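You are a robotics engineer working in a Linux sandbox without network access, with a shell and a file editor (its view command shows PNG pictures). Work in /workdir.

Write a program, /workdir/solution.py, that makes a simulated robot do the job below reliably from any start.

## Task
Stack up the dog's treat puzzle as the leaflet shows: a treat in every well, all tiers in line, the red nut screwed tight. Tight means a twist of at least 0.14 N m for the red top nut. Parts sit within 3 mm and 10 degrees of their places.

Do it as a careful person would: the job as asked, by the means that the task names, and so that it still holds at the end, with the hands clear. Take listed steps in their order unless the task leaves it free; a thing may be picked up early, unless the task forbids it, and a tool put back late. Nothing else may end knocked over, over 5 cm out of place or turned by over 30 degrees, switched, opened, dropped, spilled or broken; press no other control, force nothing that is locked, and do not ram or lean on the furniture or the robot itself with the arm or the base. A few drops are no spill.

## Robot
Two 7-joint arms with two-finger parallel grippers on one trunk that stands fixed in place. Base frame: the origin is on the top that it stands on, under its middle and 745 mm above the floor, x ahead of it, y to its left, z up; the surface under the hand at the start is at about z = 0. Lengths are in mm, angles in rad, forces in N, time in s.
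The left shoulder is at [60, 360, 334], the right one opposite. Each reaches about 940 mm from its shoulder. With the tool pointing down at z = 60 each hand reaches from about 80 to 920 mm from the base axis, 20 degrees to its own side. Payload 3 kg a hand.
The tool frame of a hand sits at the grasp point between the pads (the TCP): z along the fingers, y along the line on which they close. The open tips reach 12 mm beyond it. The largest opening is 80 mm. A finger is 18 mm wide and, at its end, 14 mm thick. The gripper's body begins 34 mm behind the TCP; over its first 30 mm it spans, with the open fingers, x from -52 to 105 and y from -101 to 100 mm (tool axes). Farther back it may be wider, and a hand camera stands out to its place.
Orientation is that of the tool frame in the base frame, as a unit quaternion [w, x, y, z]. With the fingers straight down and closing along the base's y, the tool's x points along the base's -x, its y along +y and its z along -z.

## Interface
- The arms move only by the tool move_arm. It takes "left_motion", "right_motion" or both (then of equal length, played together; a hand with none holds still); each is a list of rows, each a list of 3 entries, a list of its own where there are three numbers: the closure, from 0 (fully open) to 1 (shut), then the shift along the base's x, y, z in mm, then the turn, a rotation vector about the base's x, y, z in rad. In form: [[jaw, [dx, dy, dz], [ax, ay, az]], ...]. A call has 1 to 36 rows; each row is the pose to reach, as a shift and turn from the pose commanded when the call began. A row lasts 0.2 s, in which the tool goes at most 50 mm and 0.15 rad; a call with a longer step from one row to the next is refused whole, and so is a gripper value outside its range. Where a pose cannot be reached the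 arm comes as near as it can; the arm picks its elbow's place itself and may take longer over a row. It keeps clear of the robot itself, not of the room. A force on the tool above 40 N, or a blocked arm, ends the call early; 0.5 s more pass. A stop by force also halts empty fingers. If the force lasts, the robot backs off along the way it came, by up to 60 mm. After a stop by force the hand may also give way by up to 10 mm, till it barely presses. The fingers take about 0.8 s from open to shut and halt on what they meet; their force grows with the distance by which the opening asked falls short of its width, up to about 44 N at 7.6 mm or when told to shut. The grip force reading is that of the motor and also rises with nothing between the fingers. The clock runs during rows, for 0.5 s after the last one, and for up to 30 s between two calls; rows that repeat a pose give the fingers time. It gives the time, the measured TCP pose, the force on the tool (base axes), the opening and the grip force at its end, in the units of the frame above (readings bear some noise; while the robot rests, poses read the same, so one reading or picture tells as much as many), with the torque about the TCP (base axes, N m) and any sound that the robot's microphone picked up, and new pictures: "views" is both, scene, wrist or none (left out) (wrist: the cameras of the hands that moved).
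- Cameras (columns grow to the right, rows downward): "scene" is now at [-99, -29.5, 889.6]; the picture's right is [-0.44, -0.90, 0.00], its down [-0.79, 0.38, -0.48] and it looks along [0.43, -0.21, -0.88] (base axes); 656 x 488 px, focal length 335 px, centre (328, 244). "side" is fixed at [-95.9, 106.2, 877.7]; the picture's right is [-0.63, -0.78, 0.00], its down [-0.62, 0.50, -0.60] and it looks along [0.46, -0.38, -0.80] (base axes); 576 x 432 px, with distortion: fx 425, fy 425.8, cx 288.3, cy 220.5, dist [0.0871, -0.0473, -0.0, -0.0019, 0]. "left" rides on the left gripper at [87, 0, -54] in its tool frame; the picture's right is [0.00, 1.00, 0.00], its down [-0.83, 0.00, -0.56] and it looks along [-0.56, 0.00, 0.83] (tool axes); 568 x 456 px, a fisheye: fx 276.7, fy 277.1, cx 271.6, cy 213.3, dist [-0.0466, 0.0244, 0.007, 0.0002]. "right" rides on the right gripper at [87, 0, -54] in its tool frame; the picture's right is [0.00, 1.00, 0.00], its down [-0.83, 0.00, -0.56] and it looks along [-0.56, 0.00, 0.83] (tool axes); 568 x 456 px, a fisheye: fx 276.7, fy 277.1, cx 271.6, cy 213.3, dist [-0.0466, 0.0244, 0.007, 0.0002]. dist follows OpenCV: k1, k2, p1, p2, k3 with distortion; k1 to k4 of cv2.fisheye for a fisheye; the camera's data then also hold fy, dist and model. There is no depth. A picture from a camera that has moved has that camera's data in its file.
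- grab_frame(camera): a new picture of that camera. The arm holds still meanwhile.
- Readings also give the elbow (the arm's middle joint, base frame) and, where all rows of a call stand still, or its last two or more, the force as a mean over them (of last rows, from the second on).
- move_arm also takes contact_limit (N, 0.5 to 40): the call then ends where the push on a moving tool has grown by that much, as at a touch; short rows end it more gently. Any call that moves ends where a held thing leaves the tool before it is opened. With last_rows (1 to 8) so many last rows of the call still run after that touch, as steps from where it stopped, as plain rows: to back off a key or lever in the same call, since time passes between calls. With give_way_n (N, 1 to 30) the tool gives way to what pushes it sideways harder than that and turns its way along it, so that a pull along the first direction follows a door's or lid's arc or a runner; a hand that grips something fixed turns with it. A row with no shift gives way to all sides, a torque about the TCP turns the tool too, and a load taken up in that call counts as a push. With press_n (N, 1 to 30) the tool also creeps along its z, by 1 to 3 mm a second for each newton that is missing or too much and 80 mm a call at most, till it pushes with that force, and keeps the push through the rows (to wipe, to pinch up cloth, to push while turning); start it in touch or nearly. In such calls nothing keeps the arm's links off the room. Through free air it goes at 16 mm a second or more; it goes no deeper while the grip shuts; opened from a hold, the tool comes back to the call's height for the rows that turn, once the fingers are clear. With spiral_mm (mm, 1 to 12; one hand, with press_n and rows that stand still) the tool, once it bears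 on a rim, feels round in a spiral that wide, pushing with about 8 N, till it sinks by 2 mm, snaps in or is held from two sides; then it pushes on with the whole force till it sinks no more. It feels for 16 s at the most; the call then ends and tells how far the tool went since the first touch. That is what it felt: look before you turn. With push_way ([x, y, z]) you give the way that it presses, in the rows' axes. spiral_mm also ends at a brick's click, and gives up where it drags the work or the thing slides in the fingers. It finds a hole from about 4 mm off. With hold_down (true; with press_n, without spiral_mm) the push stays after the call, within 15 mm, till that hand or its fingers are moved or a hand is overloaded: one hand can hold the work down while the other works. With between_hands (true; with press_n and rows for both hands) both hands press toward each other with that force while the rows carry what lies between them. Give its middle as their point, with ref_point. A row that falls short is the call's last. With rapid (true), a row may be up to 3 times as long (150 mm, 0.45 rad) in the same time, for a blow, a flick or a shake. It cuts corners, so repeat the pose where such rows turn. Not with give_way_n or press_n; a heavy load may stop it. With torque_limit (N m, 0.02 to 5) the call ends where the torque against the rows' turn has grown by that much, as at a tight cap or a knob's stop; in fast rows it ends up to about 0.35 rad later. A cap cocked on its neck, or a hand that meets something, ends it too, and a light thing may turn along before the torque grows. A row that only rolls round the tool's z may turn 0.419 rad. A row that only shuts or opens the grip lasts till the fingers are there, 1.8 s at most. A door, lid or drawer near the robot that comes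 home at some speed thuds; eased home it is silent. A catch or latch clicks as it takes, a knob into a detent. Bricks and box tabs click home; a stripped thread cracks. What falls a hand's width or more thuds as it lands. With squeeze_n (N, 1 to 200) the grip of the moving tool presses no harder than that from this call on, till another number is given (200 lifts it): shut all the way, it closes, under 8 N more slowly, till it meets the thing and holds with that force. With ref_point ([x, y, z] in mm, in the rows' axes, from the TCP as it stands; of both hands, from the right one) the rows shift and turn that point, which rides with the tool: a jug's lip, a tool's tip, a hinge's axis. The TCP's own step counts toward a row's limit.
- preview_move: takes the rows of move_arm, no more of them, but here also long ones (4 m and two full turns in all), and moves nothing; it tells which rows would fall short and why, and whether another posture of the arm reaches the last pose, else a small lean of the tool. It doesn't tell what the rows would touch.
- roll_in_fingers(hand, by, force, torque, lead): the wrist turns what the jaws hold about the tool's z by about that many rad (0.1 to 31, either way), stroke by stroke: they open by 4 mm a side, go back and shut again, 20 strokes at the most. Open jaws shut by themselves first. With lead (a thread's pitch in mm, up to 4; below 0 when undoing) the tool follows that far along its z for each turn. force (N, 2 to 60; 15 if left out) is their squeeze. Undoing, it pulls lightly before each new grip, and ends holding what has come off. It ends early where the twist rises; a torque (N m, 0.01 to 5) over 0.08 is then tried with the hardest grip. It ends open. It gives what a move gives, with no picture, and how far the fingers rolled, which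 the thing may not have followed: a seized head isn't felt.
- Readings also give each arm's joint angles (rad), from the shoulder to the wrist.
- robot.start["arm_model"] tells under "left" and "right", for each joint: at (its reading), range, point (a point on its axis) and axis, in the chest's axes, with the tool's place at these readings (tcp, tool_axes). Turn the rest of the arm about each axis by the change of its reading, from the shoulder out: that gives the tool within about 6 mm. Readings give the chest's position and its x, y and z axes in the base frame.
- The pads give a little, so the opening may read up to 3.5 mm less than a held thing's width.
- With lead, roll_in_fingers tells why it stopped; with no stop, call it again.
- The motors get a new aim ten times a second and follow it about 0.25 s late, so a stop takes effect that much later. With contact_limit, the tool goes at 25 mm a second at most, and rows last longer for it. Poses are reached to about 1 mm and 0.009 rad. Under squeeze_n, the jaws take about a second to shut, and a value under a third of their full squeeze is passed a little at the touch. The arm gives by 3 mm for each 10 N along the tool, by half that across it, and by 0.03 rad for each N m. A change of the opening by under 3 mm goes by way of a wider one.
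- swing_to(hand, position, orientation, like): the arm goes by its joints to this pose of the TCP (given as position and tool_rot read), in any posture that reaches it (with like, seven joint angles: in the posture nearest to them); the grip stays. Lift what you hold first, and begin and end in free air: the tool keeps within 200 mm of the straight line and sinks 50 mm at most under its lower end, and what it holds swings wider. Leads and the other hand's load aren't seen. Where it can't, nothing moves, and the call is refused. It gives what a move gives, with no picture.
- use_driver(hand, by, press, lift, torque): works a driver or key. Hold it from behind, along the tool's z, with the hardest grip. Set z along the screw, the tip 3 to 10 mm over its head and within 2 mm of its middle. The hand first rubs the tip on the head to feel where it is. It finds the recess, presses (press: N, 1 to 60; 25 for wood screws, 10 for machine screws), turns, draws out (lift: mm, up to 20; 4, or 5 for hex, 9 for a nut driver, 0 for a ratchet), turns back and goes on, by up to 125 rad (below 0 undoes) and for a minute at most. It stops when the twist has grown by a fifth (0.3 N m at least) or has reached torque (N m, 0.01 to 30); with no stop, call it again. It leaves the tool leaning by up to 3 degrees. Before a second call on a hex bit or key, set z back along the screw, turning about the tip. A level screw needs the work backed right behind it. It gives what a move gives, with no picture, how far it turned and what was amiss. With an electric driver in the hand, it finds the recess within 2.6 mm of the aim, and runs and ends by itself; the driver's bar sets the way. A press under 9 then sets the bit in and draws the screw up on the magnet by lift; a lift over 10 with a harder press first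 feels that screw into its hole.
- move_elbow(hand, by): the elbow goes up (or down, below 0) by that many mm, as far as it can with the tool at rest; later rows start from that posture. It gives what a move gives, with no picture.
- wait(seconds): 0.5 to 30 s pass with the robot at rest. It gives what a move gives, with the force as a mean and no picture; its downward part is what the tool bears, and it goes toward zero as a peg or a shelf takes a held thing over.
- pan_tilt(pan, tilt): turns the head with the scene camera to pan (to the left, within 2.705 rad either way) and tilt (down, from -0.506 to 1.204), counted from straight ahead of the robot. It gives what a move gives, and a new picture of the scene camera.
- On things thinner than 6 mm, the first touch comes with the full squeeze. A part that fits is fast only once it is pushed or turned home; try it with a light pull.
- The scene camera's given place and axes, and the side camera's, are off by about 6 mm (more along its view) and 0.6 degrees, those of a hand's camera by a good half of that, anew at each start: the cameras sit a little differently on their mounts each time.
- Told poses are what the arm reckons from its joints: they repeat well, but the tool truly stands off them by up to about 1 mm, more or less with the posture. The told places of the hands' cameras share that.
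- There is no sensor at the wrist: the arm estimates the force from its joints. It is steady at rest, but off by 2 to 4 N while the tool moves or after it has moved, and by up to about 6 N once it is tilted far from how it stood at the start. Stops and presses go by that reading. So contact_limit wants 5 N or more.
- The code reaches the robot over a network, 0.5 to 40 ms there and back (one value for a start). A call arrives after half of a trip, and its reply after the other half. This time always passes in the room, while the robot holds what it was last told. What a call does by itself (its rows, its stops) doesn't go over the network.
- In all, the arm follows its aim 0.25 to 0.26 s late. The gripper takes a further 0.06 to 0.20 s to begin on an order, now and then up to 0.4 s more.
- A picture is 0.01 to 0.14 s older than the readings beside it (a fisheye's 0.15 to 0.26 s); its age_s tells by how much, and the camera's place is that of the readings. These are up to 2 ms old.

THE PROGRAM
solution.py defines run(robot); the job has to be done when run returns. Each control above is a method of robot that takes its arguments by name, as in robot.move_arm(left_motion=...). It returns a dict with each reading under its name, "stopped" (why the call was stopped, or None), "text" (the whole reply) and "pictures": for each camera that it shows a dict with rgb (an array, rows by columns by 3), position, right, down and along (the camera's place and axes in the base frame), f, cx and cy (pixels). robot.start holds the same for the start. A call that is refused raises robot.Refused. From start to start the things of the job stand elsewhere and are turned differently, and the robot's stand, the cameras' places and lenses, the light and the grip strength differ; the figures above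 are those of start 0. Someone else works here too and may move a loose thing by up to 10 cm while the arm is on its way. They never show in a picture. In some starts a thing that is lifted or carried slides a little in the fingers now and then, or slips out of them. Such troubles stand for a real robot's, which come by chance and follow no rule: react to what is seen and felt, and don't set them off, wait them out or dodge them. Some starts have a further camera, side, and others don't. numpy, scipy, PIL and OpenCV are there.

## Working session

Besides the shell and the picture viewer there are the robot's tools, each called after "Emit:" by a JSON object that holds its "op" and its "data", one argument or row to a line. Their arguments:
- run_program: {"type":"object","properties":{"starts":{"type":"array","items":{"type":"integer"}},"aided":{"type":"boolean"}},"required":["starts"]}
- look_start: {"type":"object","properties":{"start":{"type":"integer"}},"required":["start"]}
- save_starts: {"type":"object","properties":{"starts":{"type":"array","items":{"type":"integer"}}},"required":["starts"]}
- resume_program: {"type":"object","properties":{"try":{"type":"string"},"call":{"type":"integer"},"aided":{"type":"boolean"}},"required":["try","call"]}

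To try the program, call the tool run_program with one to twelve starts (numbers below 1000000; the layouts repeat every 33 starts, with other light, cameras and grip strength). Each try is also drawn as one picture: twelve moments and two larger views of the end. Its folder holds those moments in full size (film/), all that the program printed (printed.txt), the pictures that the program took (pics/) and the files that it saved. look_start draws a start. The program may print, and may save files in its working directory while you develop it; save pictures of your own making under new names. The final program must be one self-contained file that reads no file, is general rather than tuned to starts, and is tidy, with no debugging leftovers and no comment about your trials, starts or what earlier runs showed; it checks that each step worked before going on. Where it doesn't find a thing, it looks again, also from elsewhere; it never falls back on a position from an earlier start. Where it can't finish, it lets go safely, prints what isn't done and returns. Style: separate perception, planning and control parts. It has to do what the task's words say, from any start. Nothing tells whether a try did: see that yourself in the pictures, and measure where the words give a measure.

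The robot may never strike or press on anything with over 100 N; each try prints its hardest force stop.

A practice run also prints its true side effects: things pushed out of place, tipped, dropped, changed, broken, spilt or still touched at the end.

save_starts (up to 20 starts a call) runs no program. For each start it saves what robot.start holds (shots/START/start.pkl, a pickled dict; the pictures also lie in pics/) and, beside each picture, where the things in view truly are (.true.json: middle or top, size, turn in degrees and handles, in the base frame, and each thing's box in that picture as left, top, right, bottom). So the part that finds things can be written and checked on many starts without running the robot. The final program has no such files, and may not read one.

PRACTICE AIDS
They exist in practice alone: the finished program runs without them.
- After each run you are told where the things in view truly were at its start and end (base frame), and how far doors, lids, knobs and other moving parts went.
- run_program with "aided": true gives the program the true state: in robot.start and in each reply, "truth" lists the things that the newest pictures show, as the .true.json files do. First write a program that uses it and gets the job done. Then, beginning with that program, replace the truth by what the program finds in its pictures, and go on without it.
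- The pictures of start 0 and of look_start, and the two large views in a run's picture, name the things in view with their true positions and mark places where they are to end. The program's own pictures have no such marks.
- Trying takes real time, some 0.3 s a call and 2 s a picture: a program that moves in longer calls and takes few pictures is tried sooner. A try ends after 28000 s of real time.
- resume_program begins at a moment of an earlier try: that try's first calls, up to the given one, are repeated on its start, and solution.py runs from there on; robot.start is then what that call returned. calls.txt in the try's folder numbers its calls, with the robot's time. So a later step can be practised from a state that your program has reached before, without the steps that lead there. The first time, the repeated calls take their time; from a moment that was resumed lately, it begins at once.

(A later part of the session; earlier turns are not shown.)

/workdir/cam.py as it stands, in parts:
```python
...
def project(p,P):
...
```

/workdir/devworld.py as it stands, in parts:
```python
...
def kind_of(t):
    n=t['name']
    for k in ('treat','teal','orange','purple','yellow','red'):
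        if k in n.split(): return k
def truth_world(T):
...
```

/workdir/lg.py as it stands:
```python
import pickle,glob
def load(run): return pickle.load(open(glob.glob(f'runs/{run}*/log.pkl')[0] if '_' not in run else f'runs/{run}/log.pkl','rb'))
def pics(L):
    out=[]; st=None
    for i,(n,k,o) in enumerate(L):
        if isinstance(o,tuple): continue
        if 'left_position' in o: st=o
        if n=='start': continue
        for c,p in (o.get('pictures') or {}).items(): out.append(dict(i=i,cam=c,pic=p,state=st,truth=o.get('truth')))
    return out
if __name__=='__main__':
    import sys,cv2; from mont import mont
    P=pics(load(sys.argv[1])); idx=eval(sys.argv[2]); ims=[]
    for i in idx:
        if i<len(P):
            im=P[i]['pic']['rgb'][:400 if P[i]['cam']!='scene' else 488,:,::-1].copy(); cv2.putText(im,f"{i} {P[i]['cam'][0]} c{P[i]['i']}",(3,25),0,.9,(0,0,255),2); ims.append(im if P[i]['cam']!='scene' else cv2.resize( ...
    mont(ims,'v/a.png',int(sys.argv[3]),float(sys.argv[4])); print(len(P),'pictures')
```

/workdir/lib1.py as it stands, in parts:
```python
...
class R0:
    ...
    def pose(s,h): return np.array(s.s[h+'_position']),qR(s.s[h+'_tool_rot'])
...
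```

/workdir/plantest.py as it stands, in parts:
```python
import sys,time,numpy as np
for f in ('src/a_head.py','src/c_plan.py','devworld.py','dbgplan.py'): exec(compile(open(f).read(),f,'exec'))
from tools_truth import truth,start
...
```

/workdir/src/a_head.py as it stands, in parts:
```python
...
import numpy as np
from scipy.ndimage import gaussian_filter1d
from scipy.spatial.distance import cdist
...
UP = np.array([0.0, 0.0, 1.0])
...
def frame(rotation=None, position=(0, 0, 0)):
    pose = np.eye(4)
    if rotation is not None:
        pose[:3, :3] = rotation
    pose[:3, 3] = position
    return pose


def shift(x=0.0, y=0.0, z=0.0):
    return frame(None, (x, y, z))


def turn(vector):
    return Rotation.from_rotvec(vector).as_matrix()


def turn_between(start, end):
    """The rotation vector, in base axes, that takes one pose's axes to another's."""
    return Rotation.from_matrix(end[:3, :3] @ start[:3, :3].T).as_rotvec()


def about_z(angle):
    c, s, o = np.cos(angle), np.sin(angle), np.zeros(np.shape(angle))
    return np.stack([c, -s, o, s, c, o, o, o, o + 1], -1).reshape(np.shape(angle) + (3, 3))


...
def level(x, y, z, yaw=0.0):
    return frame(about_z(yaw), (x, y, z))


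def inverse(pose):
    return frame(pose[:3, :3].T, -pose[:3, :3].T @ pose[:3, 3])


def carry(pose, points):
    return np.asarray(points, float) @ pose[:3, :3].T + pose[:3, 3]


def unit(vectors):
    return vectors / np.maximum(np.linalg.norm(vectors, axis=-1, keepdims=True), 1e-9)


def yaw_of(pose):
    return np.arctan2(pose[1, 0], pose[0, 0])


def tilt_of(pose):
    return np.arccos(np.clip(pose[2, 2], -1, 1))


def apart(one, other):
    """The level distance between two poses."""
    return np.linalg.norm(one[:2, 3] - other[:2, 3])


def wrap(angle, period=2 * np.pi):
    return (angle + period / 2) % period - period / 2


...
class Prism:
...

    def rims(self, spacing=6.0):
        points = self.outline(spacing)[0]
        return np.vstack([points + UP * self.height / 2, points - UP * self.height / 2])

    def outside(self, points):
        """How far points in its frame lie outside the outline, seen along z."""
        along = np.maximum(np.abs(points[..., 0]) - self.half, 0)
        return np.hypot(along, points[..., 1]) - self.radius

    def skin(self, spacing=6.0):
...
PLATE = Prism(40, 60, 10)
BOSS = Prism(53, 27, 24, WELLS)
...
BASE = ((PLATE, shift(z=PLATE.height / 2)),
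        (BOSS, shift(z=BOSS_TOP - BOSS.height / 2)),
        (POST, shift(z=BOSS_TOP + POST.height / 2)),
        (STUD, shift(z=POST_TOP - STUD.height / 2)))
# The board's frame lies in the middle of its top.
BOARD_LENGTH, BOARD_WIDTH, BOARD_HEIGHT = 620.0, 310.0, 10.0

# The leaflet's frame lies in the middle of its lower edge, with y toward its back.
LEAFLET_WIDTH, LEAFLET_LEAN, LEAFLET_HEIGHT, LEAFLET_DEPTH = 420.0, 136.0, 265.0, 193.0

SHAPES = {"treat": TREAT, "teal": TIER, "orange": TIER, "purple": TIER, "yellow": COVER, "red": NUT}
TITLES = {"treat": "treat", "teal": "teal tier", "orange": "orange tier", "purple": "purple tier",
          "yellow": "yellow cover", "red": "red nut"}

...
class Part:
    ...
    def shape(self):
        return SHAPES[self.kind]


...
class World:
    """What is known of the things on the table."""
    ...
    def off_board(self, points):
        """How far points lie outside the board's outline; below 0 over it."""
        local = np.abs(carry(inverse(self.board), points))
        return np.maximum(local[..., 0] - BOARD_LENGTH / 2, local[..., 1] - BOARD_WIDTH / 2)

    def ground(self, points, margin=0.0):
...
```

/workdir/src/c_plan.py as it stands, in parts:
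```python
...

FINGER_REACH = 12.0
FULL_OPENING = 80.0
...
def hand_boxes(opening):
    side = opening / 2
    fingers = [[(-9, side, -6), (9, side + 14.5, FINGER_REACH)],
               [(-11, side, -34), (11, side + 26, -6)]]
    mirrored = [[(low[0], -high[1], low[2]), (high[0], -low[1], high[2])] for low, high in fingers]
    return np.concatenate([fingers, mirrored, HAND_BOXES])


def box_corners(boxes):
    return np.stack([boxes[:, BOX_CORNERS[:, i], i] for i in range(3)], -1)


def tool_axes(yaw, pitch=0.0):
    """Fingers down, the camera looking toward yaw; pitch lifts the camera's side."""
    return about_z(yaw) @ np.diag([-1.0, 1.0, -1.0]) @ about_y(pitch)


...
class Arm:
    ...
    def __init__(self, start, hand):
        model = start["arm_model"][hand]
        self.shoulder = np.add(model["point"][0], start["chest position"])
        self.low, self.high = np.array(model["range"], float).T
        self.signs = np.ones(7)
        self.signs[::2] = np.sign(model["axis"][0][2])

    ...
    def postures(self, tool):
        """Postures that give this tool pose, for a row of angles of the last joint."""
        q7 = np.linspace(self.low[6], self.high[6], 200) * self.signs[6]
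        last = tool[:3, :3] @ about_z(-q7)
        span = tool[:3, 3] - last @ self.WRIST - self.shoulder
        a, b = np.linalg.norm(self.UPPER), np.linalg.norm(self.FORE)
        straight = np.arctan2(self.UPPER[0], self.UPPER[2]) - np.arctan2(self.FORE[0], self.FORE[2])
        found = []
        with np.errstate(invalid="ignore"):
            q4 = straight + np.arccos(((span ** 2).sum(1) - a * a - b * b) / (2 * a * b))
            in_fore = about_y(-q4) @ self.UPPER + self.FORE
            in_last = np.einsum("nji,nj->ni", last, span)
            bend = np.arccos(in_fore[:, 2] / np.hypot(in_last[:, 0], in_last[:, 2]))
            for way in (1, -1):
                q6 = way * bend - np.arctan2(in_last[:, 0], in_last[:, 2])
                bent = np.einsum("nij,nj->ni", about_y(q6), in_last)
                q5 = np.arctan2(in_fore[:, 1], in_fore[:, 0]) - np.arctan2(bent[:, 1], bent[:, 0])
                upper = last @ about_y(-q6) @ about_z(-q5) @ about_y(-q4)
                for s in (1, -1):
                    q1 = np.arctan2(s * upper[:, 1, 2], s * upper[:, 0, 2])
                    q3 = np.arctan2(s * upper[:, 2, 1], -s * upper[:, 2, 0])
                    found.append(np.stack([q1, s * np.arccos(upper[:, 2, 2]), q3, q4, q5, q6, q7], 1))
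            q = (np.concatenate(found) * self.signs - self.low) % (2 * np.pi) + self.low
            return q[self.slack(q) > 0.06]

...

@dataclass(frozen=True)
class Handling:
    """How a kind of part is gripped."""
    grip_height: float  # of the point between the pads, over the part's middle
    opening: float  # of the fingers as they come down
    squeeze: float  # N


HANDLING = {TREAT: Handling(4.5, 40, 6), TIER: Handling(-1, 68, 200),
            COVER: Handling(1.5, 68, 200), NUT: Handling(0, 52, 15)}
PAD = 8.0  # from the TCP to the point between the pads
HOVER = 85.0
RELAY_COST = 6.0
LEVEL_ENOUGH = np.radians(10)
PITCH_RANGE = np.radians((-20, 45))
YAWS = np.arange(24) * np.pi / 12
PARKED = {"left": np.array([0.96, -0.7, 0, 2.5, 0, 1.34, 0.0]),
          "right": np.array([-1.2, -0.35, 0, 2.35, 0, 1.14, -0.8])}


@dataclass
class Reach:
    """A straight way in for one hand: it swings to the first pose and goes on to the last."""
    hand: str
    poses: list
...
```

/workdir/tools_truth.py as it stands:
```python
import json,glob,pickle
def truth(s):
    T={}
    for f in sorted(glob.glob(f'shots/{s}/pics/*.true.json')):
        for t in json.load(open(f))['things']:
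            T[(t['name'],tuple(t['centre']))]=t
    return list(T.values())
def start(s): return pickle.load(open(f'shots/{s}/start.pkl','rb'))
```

```bash
cd /workdir && cat > colstat.py <<'E'
import numpy as np,glob,cv2
for f in ('src/a_head.py','devworld.py'): exec(open(f).read())
from lg import *; from cam import project
D={k:[] for k in list(SHAPES)+['wood','board','base']}; WB=[]
rng=np.random.default_rng(0)
for run in sorted(glob.glob('runs/01[34]_*')):
    L=load(run[5:]); fix=[t for t in L[0][2]['truth'] if not kind_of(t)]
    for e in pics(L):
        if e['cam']=='scene': continue
        p=e['pic']; w=truth_world(e['truth']+fix); im=cv2.GaussianBlur(p['rgb'].astype(np.float32),(0,0),.8)
        def samp(P):
            uv=project(p,P); ok=(np.hypot(uv[:,0]-272,uv[:,1]-213)<270)&(uv[:,1]>3)&(uv[:,1]<290)&(uv[:,0]>3)
            u=uv[ok].round().astype(int); return im[u[:,1],u[:,0]]
        def free(P): return P[np.all([q.shape.outside(carry(inverse(q.pose),P))>8+q.shape.half/5 for q in w.parts]+[PLATE.outside(carry(inverse(w.base),P))>25],0)]
        B=samp(free(carry(w.board,rng.uniform(-1,1,(400,3))*(300,145,0))))
        if len(B)<30: continue
        B=B[B.sum(1)>np.percentile(B.sum(1),30)]; white=np.median(B,0); WB.append(white)
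        D['board'].append(samp(free(carry(w.board,rng.uniform(-1,1,(100,3))*(300,145,0))))/white)
        W=carry(w.board,rng.uniform(-1,1,(900,3))*(370,200,0)+(15,-30,-10)); W=W[(w.off_board(W)>12)&(np.hypot(*W[:,:2].T)>130)&(np.hypot(*(W[:,:2]-(40,-360)).T)>190)&(W[:,1]<40)]
        D['wood'].append(samp(free(W))/white)
        D['base'].append(samp(carry(w.base,[(x,y,34) for x in (-25,25) for y in (-18,18)]))/white)
        for q in w.parts:
            pts=[(x,y,q.shape.height/2) for x in ((-24,24) if q.shape.half else (-4,4)) for y in ((-15,15) if q.shape.half else (-4,4))]
            D[q.kind].append(samp(carry(q.pose,pts) if tilt_of(q.pose)<.3 else q.pose[None,:3,3])/white)
WB=np.array(WB); print('white',np.percentile(WB,[0,50,100],0).round(), np.percentile(np.log(WB[:,0]/WB[:,2]),[0,50,100]).round(2))
M=np.full((700,1400,3),255,np.uint8); col=dict(treat=(20,50,120),teal=(130,130,0),orange=(0,140,255),purple=(200,0,150),yellow=(0,210,230),red=(0,0,255),wood=(0,200,0),board=(160,160,160),base=(0,0,0))
for k in ('wood','board','base','teal','orange','purple','yellow','red','treat'):
    C=np.vstack(D[k]); l=np.log(C+.04); a=l[:,0]-l[:,1]; b=l[:,1]-l[:,2]; v=l.mean(1)
    print(k,len(C),'a',np.percentile(a,[2,10,50,90,98]).round(2),'b',np.percentile(b,[2,10,50,90,98]).round(2),'v',np.percentile(v,[2,50,98]).round(2))
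    for x,y,z in zip(a,b,v):
        cv2.circle(M,(int(350+x*200),int(420-y*200)),1,col[k],-1)
        if k in('wood','treat','orange'): cv2.circle(M,(int(800+x*400),int(60-z*220)),1,col[k],-1)
cv2.imwrite('v/a.png',M)
E
python3 colstat.py
```

```text
white [[157. 145. 127.]
 [203. 197. 190.]
 [255. 254. 242.]] [-0.04  0.08  0.25]
wood 6638 a [0.11 0.16 0.23 0.3  0.35] b [0.14 0.26 0.32 0.41 0.48] v [-1.27 -0.41 -0.11]
board 2577 a [-0.02 -0.01  0.    0.02  0.04] b [-0.02 -0.01  0.    0.02  0.05] v [-0.4   0.02  0.16]
base 253 a [-0.09 -0.07 -0.04 -0.    0.04] b [-0.14 -0.11 -0.08 -0.02  0.01] v [-1.44 -1.02 -0.39]
teal 216 a [-1.36 -1.33 -1.2  -0.9  -0.61] b [-0.03 -0.02  0.01  0.04  0.06] v [-1.36 -1.02 -0.44]
orange 121 a [0.16 0.28 0.55 0.81 0.88] b [0.13 0.29 0.68 1.08 1.24] v [-1.34 -0.49  0.02]
purple 96 a [0.11 0.13 0.33 0.49 0.53] b [-0.91 -0.86 -0.56 -0.25 -0.23] v [-0.76 -0.44  0.02]
yellow 276 a [0.02 0.14 0.19 0.22 0.25] b [0.1  0.99 1.3  1.37 1.44] v [-0.78 -0.57  0.09]
red 153 a [0.59 0.9  1.38 1.53 1.57] b [0.01 0.07 0.2  0.34 0.4 ] v [-1.64 -1.25 -0.49]
treat 1370 a [0.11 0.39 0.53 0.59 0.66] b [0.06 0.38 0.58 0.68 0.79] v [-1.74 -1.05 -0.33]
```

View /workdir/v/a.png

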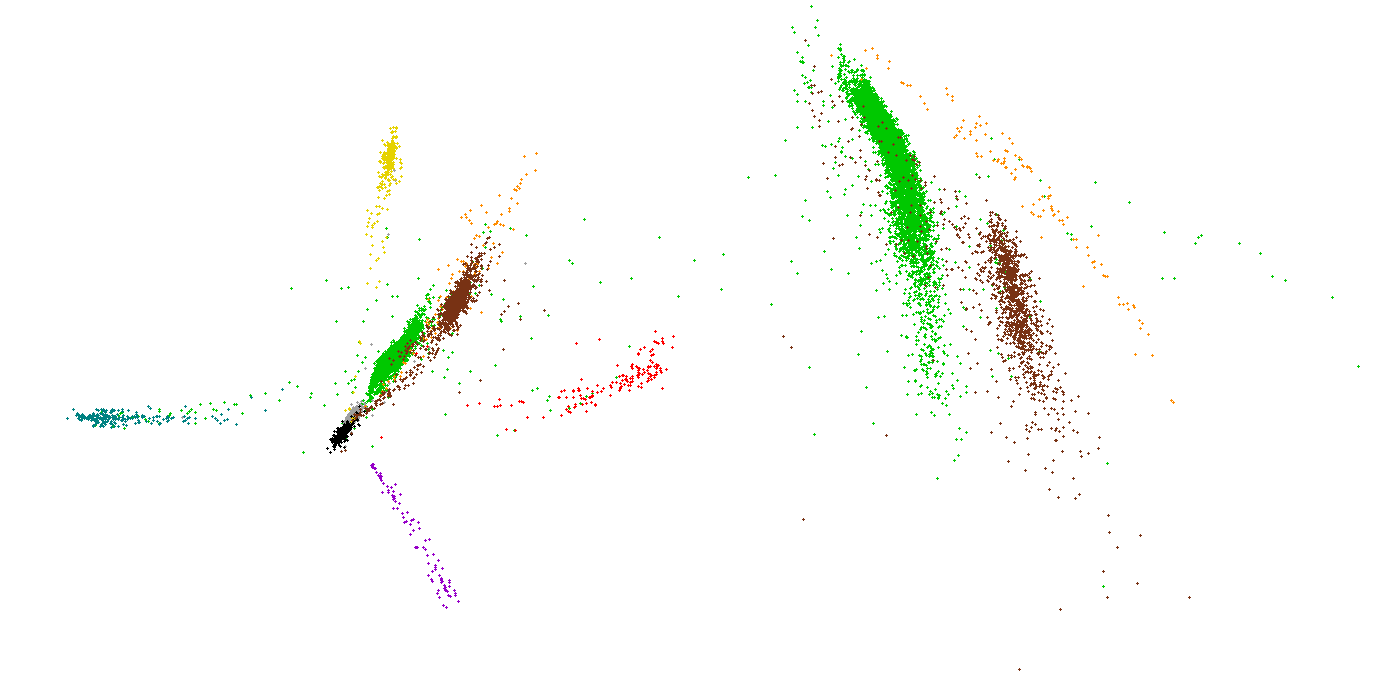

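```bash
cd /workdir && python3 - <<'E'
h=open('src/a_head.py').read()
a=h.index('@dataclass(frozen=True)\nclass Prism'); b=h.index('    def rims(')
h=h[:a]+'''@dataclass(frozen=True)
class Prism:
    """A slab with round corners, centred on its frame and long along x; a disc if half is 0."""
    half: float  # of the straight stretch along x
    radius: float
    height: float
    openings: tuple = ()  # (x, radius) of the wells and holes in its top
    half_across: float = 0.0

    def outline(self, spacing):
        """Points round the outline at z = 0, and their outward normals."""
        count = 2 * max(4, round(np.pi * self.radius / spacing / 2))
        angles = (np.arange(count) + 0.5) * np.pi / count - np.pi / 2
        normals = [np.stack([np.cos(angles), np.sin(angles), 0 * angles], 1)]
        points = [normals[0] * self.radius + np.sign(normals[0]) * (self.half, self.half_across, 0)]
        for axis, half, beside in ((0, self.half, self.half_across), (1, self.half_across, self.half)):
            count = int(2 * half / spacing)
            along = half * (1 - (2 * np.arange(count) + 1) / max(count, 1))
            normals.append(np.tile(np.eye(3)[1 - axis], (count, 1)))
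            points.append(np.outer(along, np.eye(3)[axis]) + normals[-1] * (beside + self.radius))
        points, normals = np.vstack(points), np.vstack(normals)
        return np.vstack([points, -points]), np.vstack([normals, -normals])

'''+h[b:]
h=h.replace('''        along = np.maximum(np.abs(points[..., 0]) - self.half, 0)
        return np.hypot(along, points[..., 1]) - self.radius
''','''        x, y = np.abs(points[..., 0]) - self.half, np.abs(points[..., 1]) - self.half_across
        return np.hypot(np.maximum(x, 0), np.maximum(y, 0)) + np.minimum(np.maximum(x, y), 0) - self.radius
''')
h=h.replace('''BOARD_LENGTH, BOARD_WIDTH, BOARD_HEIGHT = 620.0, 310.0, 10.0
''','''BOARD = Prism(310, 0, 10, half_across=155)
''')
h=h.replace('''        local = np.abs(carry(inverse(self.board), points))
        return np.maximum(local[..., 0] - BOARD_LENGTH / 2, local[..., 1] - BOARD_WIDTH / 2)
''','''        return BOARD.outside(carry(inverse(self.board), points))
''').replace("BOARD_HEIGHT","BOARD.height")
h=h.replace('''LEAFLET_DEPTH = 420.0, 136.0, 265.0, 193.0
''','''LEAFLET_DEPTH = 420.0, 136.0, 265.0, 193.0
SHEET = Prism(LEAFLET_WIDTH / 2, 0, 1, half_across=np.hypot(LEAFLET_LEAN, LEAFLET_HEIGHT) / 2)
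SHEET_PLACE = frame(turn((np.arctan2(LEAFLET_HEIGHT, LEAFLET_LEAN), 0, 0)),
                    (0, LEAFLET_LEAN / 2, LEAFLET_HEIGHT / 2))
''')
h=h.replace("import gaussian_filter1d","import gaussian_filter1d, maximum_filter")
# hand geometry is shared by perception and planning
s=open('src/c_plan.py').read()
a=s.index('FINGER_REACH = 12.0'); b=s.index('def tool_axes')
h+='\n\n'+s[a:b].rstrip()+'\n'
s=s[:a]+s[b:]
open('src/a_head.py','w').write(h); open('src/c_plan.py','w').write(s)
E
cat > src/b_see.py <<'E'


# ======================================================================================
# Perception
# ======================================================================================

def ramp(values, low, high):
    return np.clip((values - low) / (high - low), 0, 1)


class Unknown:
    """A pose to be fitted, with a first belief: its spread in shift and turn along given axes."""

    def __init__(self, pose, spread, axes=None):
        self.pose, self.belief = pose.copy(), pose.copy()
        self.spread = np.asarray(spread, float)
        self.axes = np.eye(3) if axes is None else axes

    def prior(self):
        """The belief's information matrix, and the step that would lead back to it."""
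        axes = np.kron(np.eye(2), self.axes)
        back = np.r_[self.belief[:3, 3] - self.pose[:3, 3], turn_between(self.pose, self.belief)]
        return axes @ np.diag(self.spread ** -2) @ axes.T, back

    def step(self, change):
        self.pose = frame(turn(change[3:]) @ self.pose[:3, :3], self.pose[:3, 3] + change[:3])


class Camera:
    """What is learned of one camera: how it really sits on its mount, and its white."""

    def __init__(self):
        self.mount = Unknown(np.eye(4), (3, 3, 5, 0.006, 0.006, 0.006))
        self.white = None


class View:
    """One picture with its geometry, and colour layers that run from 0 to 1."""
    LENS_CIRCLE, HAND_ROW = 278, 378

    def __init__(self, picture, camera, tool=None, opening=None):
        self.rgb, self.camera, self.tool = np.asarray(picture["rgb"]), camera, tool
        axes = np.array([picture["right"], picture["down"], picture["along"]], float).T
        self.told = frame(Rotation.from_matrix(axes).as_matrix(), picture["position"])
        self.focal = np.array([picture["f"], picture.get("fy", picture["f"])])
        self.centre = np.array([picture["cx"], picture["cy"]])
        self.fisheye = picture["dist"] if picture.get("model") == "fisheye" else None
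        self.white = camera.white
        self.layers = {}
        self.clear = np.zeros(self.rgb.shape[:2], np.uint8)
        self.clear[2:-2, 2:-2] = 1
        if tool is not None:
            rows, columns = np.indices(self.clear.shape)
            x, y = columns - self.centre[0], rows - self.centre[1]
            self.clear[(np.hypot(x, y) > self.LENS_CIRCLE) | (rows > self.HAND_ROW - x * x / 900)] = 0
            for corners in box_corners(hand_boxes(opening)[:4]):
                self.blot(self.clear, carry(tool, corners))

    @property
    def pose(self):
        return self.told @ self.camera.mount.pose

    def project(self, points):
        local = carry(inverse(self.pose), points)
        if self.fisheye is None:
            return local[..., :2] / np.maximum(local[..., 2:], 1.0) * self.focal + self.centre
        off_axis = np.maximum(np.hypot(local[..., 0], local[..., 1]), 1e-9)
        angle = np.arctan2(off_axis, local[..., 2])
        bent = angle * np.polyval([*self.fisheye[::-1], 1], np.minimum(angle, 1.3) ** 2)
        return local[..., :2] * (bent / off_axis)[..., None] * self.focal + self.centre

    def blot(self, mask, points):
        """Sets a mask to 0 over the outline of a convex thing."""
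        pixels = np.clip(self.project(points), -5000, 5000).round().astype(np.int32)
        cv2.fillConvexPoly(mask, cv2.convexHull(pixels), 0)

    @staticmethod
    def read(image, pixels, smooth=True):
        flat = np.clip(pixels, -9, 9999).reshape(-1, pixels.shape[-2], 2).astype(np.float32)
        values = cv2.remap(image, flat, None, cv2.INTER_LINEAR if smooth else cv2.INTER_NEAREST)
        return values.reshape(pixels.shape[:-1] + image.shape[2:])

    def sees(self, points):
        return self.read(self.clear, self.project(points), smooth=False) > 0

    def balance(self, board=None):
        """Takes white from the board, or else from what is brightest in the picture."""
        if board is None:
            colours = self.rgb[self.clear > 0][::7].astype(float)
        else:
            points = carry(board, np.mgrid[-295:296:8, -140:141:8, :1].reshape(3, -1).T)
            pixels = self.project(points)[self.sees(points)]
            count, _ = np.histogramdd(pixels, (36, 30), ((0, 660), (0, 490)))
            colours = self.read(self.rgb, pixels).astype(float) if (count > 0).sum() > 40 else np.zeros((0, 3))
        colours = colours[np.ptp(np.log(colours + 5), axis=1) < 0.4]
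        if len(colours) > 30:
            brightness = colours.min(1)
            low, high = np.percentile(brightness, (70, 95) if board is None else (45, 90))
            self.white = self.camera.white = np.median(colours[(brightness >= low) & (brightness <= high)], 0)
            self.layers = {}

    def layer(self, name):
        if not self.layers:
            self.layers = colour_layers(self.rgb, self.white)
        return self.layers[name]


def colour_layers(rgb, white):
    """How much each pixel looks like each thing. Wood, treats and the orange tier share their hue,
    and are told apart by how red they are for their brightness."""
    colour = rgb.astype(np.float32) / np.float32(white)
    logs = np.log(cv2.GaussianBlur(colour, (0, 0), 0.8) + 0.04)
    red, yellow, light = logs[..., 0] - logs[..., 1], logs[..., 1] - logs[..., 2], logs.mean(2)
    hue, strength = np.degrees(np.arctan2(yellow, red)), np.hypot(red, yellow)

    def hued(middle, width, least):
        return ramp(np.abs(wrap(hue - middle, 360)), width + 5, width - 5) * ramp(strength, 0.6 * least, 1.4 * least)

    over_wood = red - np.interp(light, (-1.5, -0.7, -0.3, 0.1), (0.36, 0.28, 0.21, 0.09))
    over_treat = red - np.interp(light, (-1.5, -0.8, -0.4, 0.0), (0.68, 0.50, 0.32, 0.10))
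    warm = hued(47, 19, 0.25) * ramp(over_wood, 0.03, 0.19)
    grey = ramp(strength, 0.24, 0.12)
    layers = {
        "colour": colour, "light": light, "shade": -light,
        "teal": hued(180, 35, 0.25), "purple": hued(-60, 28, 0.18), "yellow": hued(84, 13, 0.5),
        "red": hued(6, 18, 0.5), "treat": warm, "orange": warm * ramp(over_treat, -0.12, 0.1),
        "wood": hued(55, 22, 0.2) * (1 - warm), "pale": grey * ramp(light, -1.0, -0.6),
        "dark": ramp(strength, 0.4, 0.25) * ramp(light, -0.3, -0.8),
    }
    return {name: layer.astype(np.float32) for name, layer in layers.items()}


# ---- fitting outlines ----

class Body(Unknown):
    """A rigid thing to be fitted: (prism, its place in the thing, colour layer) for each piece."""

    def __init__(self, pieces, pose, spread, axes=None, views=None):
        super().__init__(pose, spread, axes)
        self.pieces, self.views = pieces, views
        self.quality, self.seen = 0.0, 0.0


def prism_edges(shape, pose, eye, layer, spacing):
    """(layer, points, tangents, outward directions) for the edges of a prism that an eye sees.
    Across each edge, going outward, the layer's value falls."""
    eye = carry(inverse(pose), eye)
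    points, normals = shape.outline(spacing)
    tangents = np.cross(UP, normals)
    facing = ((eye - points) * normals).sum(1)
    edges = []
    for end in (1, -1):
        rim = points + UP * end * shape.height / 2
        face_seen = eye[2] * end > shape.height / 2
        outline = (facing > 0) != face_seen
        edges.append((layer, rim[outline], tangents[outline], normals[outline] + UP * end))
    if not shape.half and np.hypot(*eye[:2]) > shape.radius:
        zs = np.arange(-shape.height / 2 + 1.5, shape.height / 2 - 1, spacing)
        for way in (1, -1):
            normal = about_z(np.arctan2(eye[1], eye[0]) + way * np.arccos(shape.radius / np.hypot(*eye[:2])))[:, 0]
            line = normal * shape.radius + np.outer(zs, UP)
            edges.append((layer, line, 0 * line + UP, 0 * line + normal))
    if eye[2] > shape.height / 2:
        for x, radius in shape.openings:
            ring, normals = Prism(0, radius, 0).outline(spacing)
            edges.append(("shade", ring + (x, 0, shape.height / 2), np.cross(UP, normals), normals))
    axes = pose[:3, :3].T
    return [(name, carry(pose, where), along @ axes, out @ axes) for name, where, along, out in edges if len(where)]


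def find_edges(view, layer, points, tangents, outward, search):
    """Looks across predicted edges. For those in sight it gives the points, how the picture
    position answers to their shift, the distance to the edge found (px), and its strength."""
    both = view.project(points + np.vstack([np.zeros(3), np.eye(3)])[:, None] * 0.5)
    pixels, slopes = both[0], (both[1:] - both[0]).transpose(1, 2, 0) * 2
    along = unit(np.einsum("nij,nj->ni", slopes, tangents))
    normals = along[:, ::-1] * (1, -1)
    answer = np.einsum("ni,nij->nj", normals, slopes)
    sign = np.where((answer * outward).sum(1) < 0, -1.0, 1.0)[:, None]
    normals, answer = normals * sign, answer * sign
    offsets = np.arange(-search - 3, search + 3.1, 0.5)
    lines = pixels[:, None] + offsets[:, None] * normals[:, None]
    clear = view.read(view.clear, lines, smooth=False) > 0
    seen = clear[:, np.abs(offsets) <= 2].all(1)
    if not seen.any():
        return points[:0], answer[:0], offsets[:0], offsets[:0]
    lines, clear = lines[seen], clear[seen]
    values = view.read(view.layer(layer), lines)
    fall = np.clip(np.roll(values, 5, 1) - np.roll(values, -5, 1), 0, 1)
    colours = np.sqrt(view.read(view.layer("colour"), lines))
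    change = np.linalg.norm(gaussian_filter1d(colours, 1.8, axis=1, order=1), axis=2)
    score = change * np.minimum(fall, 0.4) * clear * (np.abs(offsets) <= search)
    best = np.clip((score / (1 + (offsets / search) ** 2)).argmax(1), 1, len(offsets) - 2)
    rows = np.arange(len(best))
    before, at, after = (change[rows, best + k] for k in (-1, 0, 1))
    nudge = np.clip((after - before) / np.maximum(2 * (2 * at - before - after), 1e-6), -1, 1) * 0.5
    strength = ramp(fall[rows, best], 0.08, 0.35) * (score[rows, best] > 0)
    return points[seen], answer[seen], offsets[best] + nudge, strength


def fit(bodies, views, searches=(8, 5, 3, 2), mounts=()):
    """Moves bodies, and the given camera mounts, till their edges lie on those in the pictures."""
    unknowns = [*bodies, *mounts]
    slots = {id(unknown): slice(6 * k, 6 * k + 6) for k, unknown in enumerate(unknowns)}
    for search in searches:
        information, pull = np.zeros((6 * len(unknowns),) * 2), np.zeros(6 * len(unknowns))
        for body in bodies:
            agreeing = expected = seen = 0.0
            for view in body.views or views:
                eye = view.pose[:3, 3]
                spacing = max(2.0, np.linalg.norm(body.pose[:3, 3] - eye) / 85)
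                for shape, place, layer in body.pieces:
                    wide = 3 if shape.half > 100 else 1
                    for name, *edge in prism_edges(shape, body.pose @ place, eye, layer, spacing * wide):
                        points, answer, distance, strength = find_edges(view, name, *edge, search)
                        weight = strength / (1 + (distance / (0.2 + 0.3 * search)) ** 2) ** 1.5
                        rows = np.zeros((len(points), len(pull)))
                        rows[:, slots[id(body)]] = np.c_[answer, np.cross(points - body.pose[:3, 3], answer)]
                        if id(view.camera.mount) in slots:
                            axes = view.told[:3, :3]
                            rows[:, slots[id(view.camera.mount)]] = -np.c_[
                                answer @ axes, np.cross(points - eye, answer) @ axes]
                        information += rows.T @ (rows * weight[:, None]) * 0.5
                        pull += rows.T @ (weight * distance) * 0.5
                        agreeing += (strength * np.exp(-(distance / 1.3) ** 2)).sum()
                        expected, seen = expected + len(edge[0]), seen + len(points)
            body.quality, body.seen = agreeing / max(seen, 12), seen / max(expected, 1)
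        for unknown in unknowns:
            slot, (prior, back) = slots[id(unknown)], unknown.prior()
            information[slot, slot] += prior
            pull[slot] += prior @ back
        change = np.linalg.solve(information, pull)
        for unknown in unknowns:
            unknown.step(change[slots[id(unknown)]])


LYING = (30, 30, 0.1, 0.001, 0.001, 0.5)  # the spread of a thing that lies flat on a known surface


def board_body(pose):
    return Body([(BOARD, shift(z=-BOARD.height / 2), "pale")], pose, LYING)


def leaflet_body(pose):
    return Body([(SHEET, SHEET_PLACE, "pale")], pose, LYING)


def base_body(pose, bare=True):
    wells = [(BOSS, BASE[1][1], "dark")] if bare else []
    return Body([(PLATE, BASE[0][1], "dark")] + wells, pose, LYING)


def part_body(kind, pose, spread=LYING, axes=None):
    return Body([(SHAPES[kind], np.eye(4), kind)], pose, spread, axes)


# ---- searching from above ----

class Plan:
    """A raster over the table, onto which pictures are laid as if seen from straight above."""

    def __init__(self, centre, reach, step):
        self.step = step
        offsets = np.arange(-reach, reach + step, step, dtype=float)
        xs, ys = np.meshgrid(centre[0] + offsets, centre[1] + offsets)
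        self.points = np.stack([xs, ys, 0 * xs], -1)

    def lay(self, views, layer, heights, masks=None):
        """The mean of a layer over the views, at the given heights; near views count for more."""
        points = self.points + np.multiply.outer(heights, UP)
        total, weights = 0.0, 1e-3
        for k, view in enumerate(views):
            pixels = view.project(points)
            weight = view.read(view.clear if masks is None else masks[k], pixels, smooth=False)
            weight = weight * (300 / np.linalg.norm(points - view.pose[:3, 3], axis=-1)) ** 3
            total, weights = total + weight * view.read(view.layer(layer), pixels), weights + weight
        return (total / weights).astype(np.float32)

    def match(self, image, zones, reach, yaws):
        """For each cell the best score of a pattern over the yaws, and that yaw. zones gives
        (weight, mask) pairs for points in the pattern's frame."""
        offsets = np.arange(-(reach // self.step), reach // self.step + 1) * self.step
        xs, ys = np.meshgrid(offsets, offsets)
        scores = []
        for yaw in yaws:
            local = np.stack([xs, ys, 0 * xs], -1) @ about_z(yaw)
            kernel = sum(weight * mask / mask.sum() for weight, mask in zones(local))
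            scores.append(cv2.filter2D(image, -1, kernel.astype(np.float32), borderType=cv2.BORDER_CONSTANT))
        return np.max(scores, 0), np.asarray(yaws)[np.argmax(scores, 0)]

    def peaks(self, match, least, count=1):
        """(score, level pose at z = 0) of the best matches."""
        score, yaw = match
        cells = np.argwhere((score == maximum_filter(score, int(22 / self.step) | 1)) & (score > least))
        cells = sorted(map(tuple, cells), key=lambda cell: -score[cell])[:count]
        return [(score[cell], level(*self.points[cell], yaw[cell])) for cell in cells]

    def find(self, image, shape, ring, least, count=1, allowed=True):
        """Where an image is high inside a shape's outline and low in a ring round it."""
        def zones(local):
            outside = shape.outside(local)
            return (1, outside < -1), (-1, (outside > 4) & (outside < 4 + ring))

        reach = np.hypot(shape.half, shape.half_across) + shape.radius + ring + 4
        turns = int(np.clip(shape.half / 1.7, 1, 60))
        score, yaw = self.match(image, zones, reach, np.arange(turns) * np.pi / turns)
        return self.peaks((score * allowed, yaw), least, count)


def find_stage(view):
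    """The board, the base and the leaflet, roughly, from a picture of the head camera; or None."""
    view.balance()
    eye, axis = view.pose[:3, 3], view.pose[:3, 2]
    plan = Plan(eye + axis * min(eye[2] / max(-axis[2], 0.1), 1100), 750, 5)

    def laid(layer):
        return plan.lay([view], layer, BOARD.height)

    found = plan.find(laid("pale") - 1.5 * laid("wood"), BOARD, 22, 0.8)
    if not found:
        return None
    board = shift(z=BOARD.height) @ found[0][1]
    view.balance(board)
    off_board = BOARD.outside(carry(inverse(board), plan.points))
    bases = plan.find(plan.lay([view], "dark", BOARD.height + 15), PLATE, 20, 0.4, allowed=off_board < -45)

    def lower_edge(local):
        x, y = np.abs(local[..., 0]) - LEAFLET_WIDTH / 2, local[..., 1]
        return ((1, (x < -5) & (y > 4) & (y < 40)), (-1, (x < 0) & (y < -2) & (y > -20)),
                *[(-0.5, (x > 12) & (x < 40) & (np.abs(y - 2) < 14) & (local[..., 0] * side > 0)) for side in (1, -1)])

    paper = (plan.lay([view], "pale", 0.0) - plan.lay([view], "wood", 0.0)) * (off_board > 4)
    facing = np.arctan2(axis[1], axis[0]) - np.pi / 2
    leaflets = plan.peaks(plan.match(paper, lower_edge, 260, facing + np.radians(np.arange(-100, 101, 2))), 0.8)
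    if not bases or not leaflets:
        return None
    return World(board, shift(z=BOARD.height) @ bases[0][1], leaflets[0][1])
E
cat > t_stage.py <<'E'
import sys,time,numpy as np
for f in ('src/a_head.py','src/b_see.py','devworld.py'): exec(compile(open(f).read(),f,'exec'))
from tools_truth import truth,start
pk=Plan.peaks; SC=[]
def peaks(self,m,least,count=1):
    r=pk(self,m,least,300); far=[x[0] for x in r if apart(x[1],r[0][1])>120]; SC.append(f"{r[0][0]:.2f}/{far[0] if far else 0:.2f}" if r else 'none'); return r[:count]
Plan.peaks=peaks
for s in range(33):
    SC.clear(); t=time.time(); v=View(start(s)['pictures']['scene'],Camera()); w=find_stage(v); T=truth_world(truth(s))
    if w is None: print(s,'NONE',SC); continue
    e=lambda a,b:f"{apart(a,b):.0f}/{np.degrees(wrap(yaw_of(a)-yaw_of(b),np.pi)):.0f}"
    print(s,e(w.board,T.board),e(w.base,T.base),e(w.leaflet,T.leaflet),*SC,f'{time.time()-t:.1f}s',end=' | ' if s%2==0 else '\n')
E
OMP_NUM_THREADS=1 python3 t_stage.py
```

```text
0 10/0 13/-2 8/-1 1.87/0.92 0.90/0.00 2.21/2.17 1.0s | 1 16/0 16/6 26/1 1.79/0.91 0.90/0.00 2.21/1.97 1.0s
2 7/0 4/-2 450/18 1.83/0.88 0.90/0.00 2.09/2.04 1.0s | 3 8/0 11/-2 5/-1 1.87/0.95 0.91/0.00 2.10/1.90 1.1s
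4 3/0 7/6 445/8 1.77/0.86 0.88/0.00 2.07/2.07 1.0s | 5 12/0 14/-2 18/0 1.76/0.94 0.90/0.00 2.15/2.06 1.1s
6 7/0 8/-2 533/22 1.71/0.98 0.88/0.00 2.21/2.09 0.9s | 7 17/0 17/-2 21/-2 1.76/1.21 0.88/0.00 2.18/2.08 1.0s
8 11/0 10/-2 15/-1 1.91/0.86 0.89/0.00 2.32/1.93 0.9s | 9 10/0 14/-2 445/18 1.65/0.81 0.87/0.00 2.16/2.08 1.0s
10 14/0 8/-2 450/18 1.70/0.98 0.91/0.00 2.03/1.72 1.0s | 11 0/0 7/-2 6/-0 1.61/1.07 0.88/0.00 2.16/2.13 0.9s
12 6/0 17/-2 462/17 1.71/0.90 0.86/0.00 2.09/2.06 0.9s | 13 14/0 13/-2 28/0 1.64/0.95 0.89/0.00 2.13/1.81 1.0s
14 6/0 13/-2 453/18 1.66/0.93 0.91/0.00 2.16/2.07 1.1s | 15 11/0 4/-2 473/20 1.71/1.19 0.90/0.00 2.09/2.02 1.0s
16 12/0 9/-2 17/-0 1.82/1.15 0.88/0.00 2.14/2.11 0.9s | 17 18/0 18/-2 14/-0 1.80/1.09 0.89/0.00 2.13/2.05 0.9s
18 9/0 8/-2 455/17 1.67/0.93 0.91/0.00 2.14/2.09 1.0s | 19 12/0 10/-2 10/-0 1.81/0.92 0.90/0.00 2.14/1.90 0.9s
20 4/0 8/-2 5/-1 1.74/0.90 0.88/0.00 2.08/2.02 0.9s | 21 8/0 15/6 461/18 1.72/0.89 0.86/0.00 2.09/2.01 1.0s
22 11/0 2/-2 20/-1 1.72/0.91 0.91/0.00 2.10/1.91 1.0s | 23 2/0 4/-2 7/1 1.71/1.16 0.89/0.00 2.17/2.14 0.9s
24 10/0 13/-2 24/1 1.75/1.22 0.90/0.00 2.13/2.05 1.0s | 25 16/0 11/-2 548/24 1.72/1.02 0.90/0.00 2.17/2.14 1.1s
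26 18/0 19/-2 464/20 1.74/0.91 0.91/0.00 2.13/2.01 1.0s | 27 7/0 8/-2 462/19 1.66/1.05 0.90/0.00 2.14/1.88 1.0s
28 7/0 4/-2 9/0 1.90/0.91 0.91/0.00 2.28/2.04 0.9s | 29 9/0 13/-2 5/1 1.61/0.90 0.91/0.00 2.22/1.80 0.9s
30 15/0 13/-2 489/26 1.63/1.12 0.90/0.00 1.96/1.91 1.0s | 31 11/0 18/-2 470/16 1.76/1.11 0.90/0.00 2.10/2.01 1.0s
32 5/0 12/6 9/-1 1.77/1.02 0.87/0.00 2.13/2.01 1.0s | 
```

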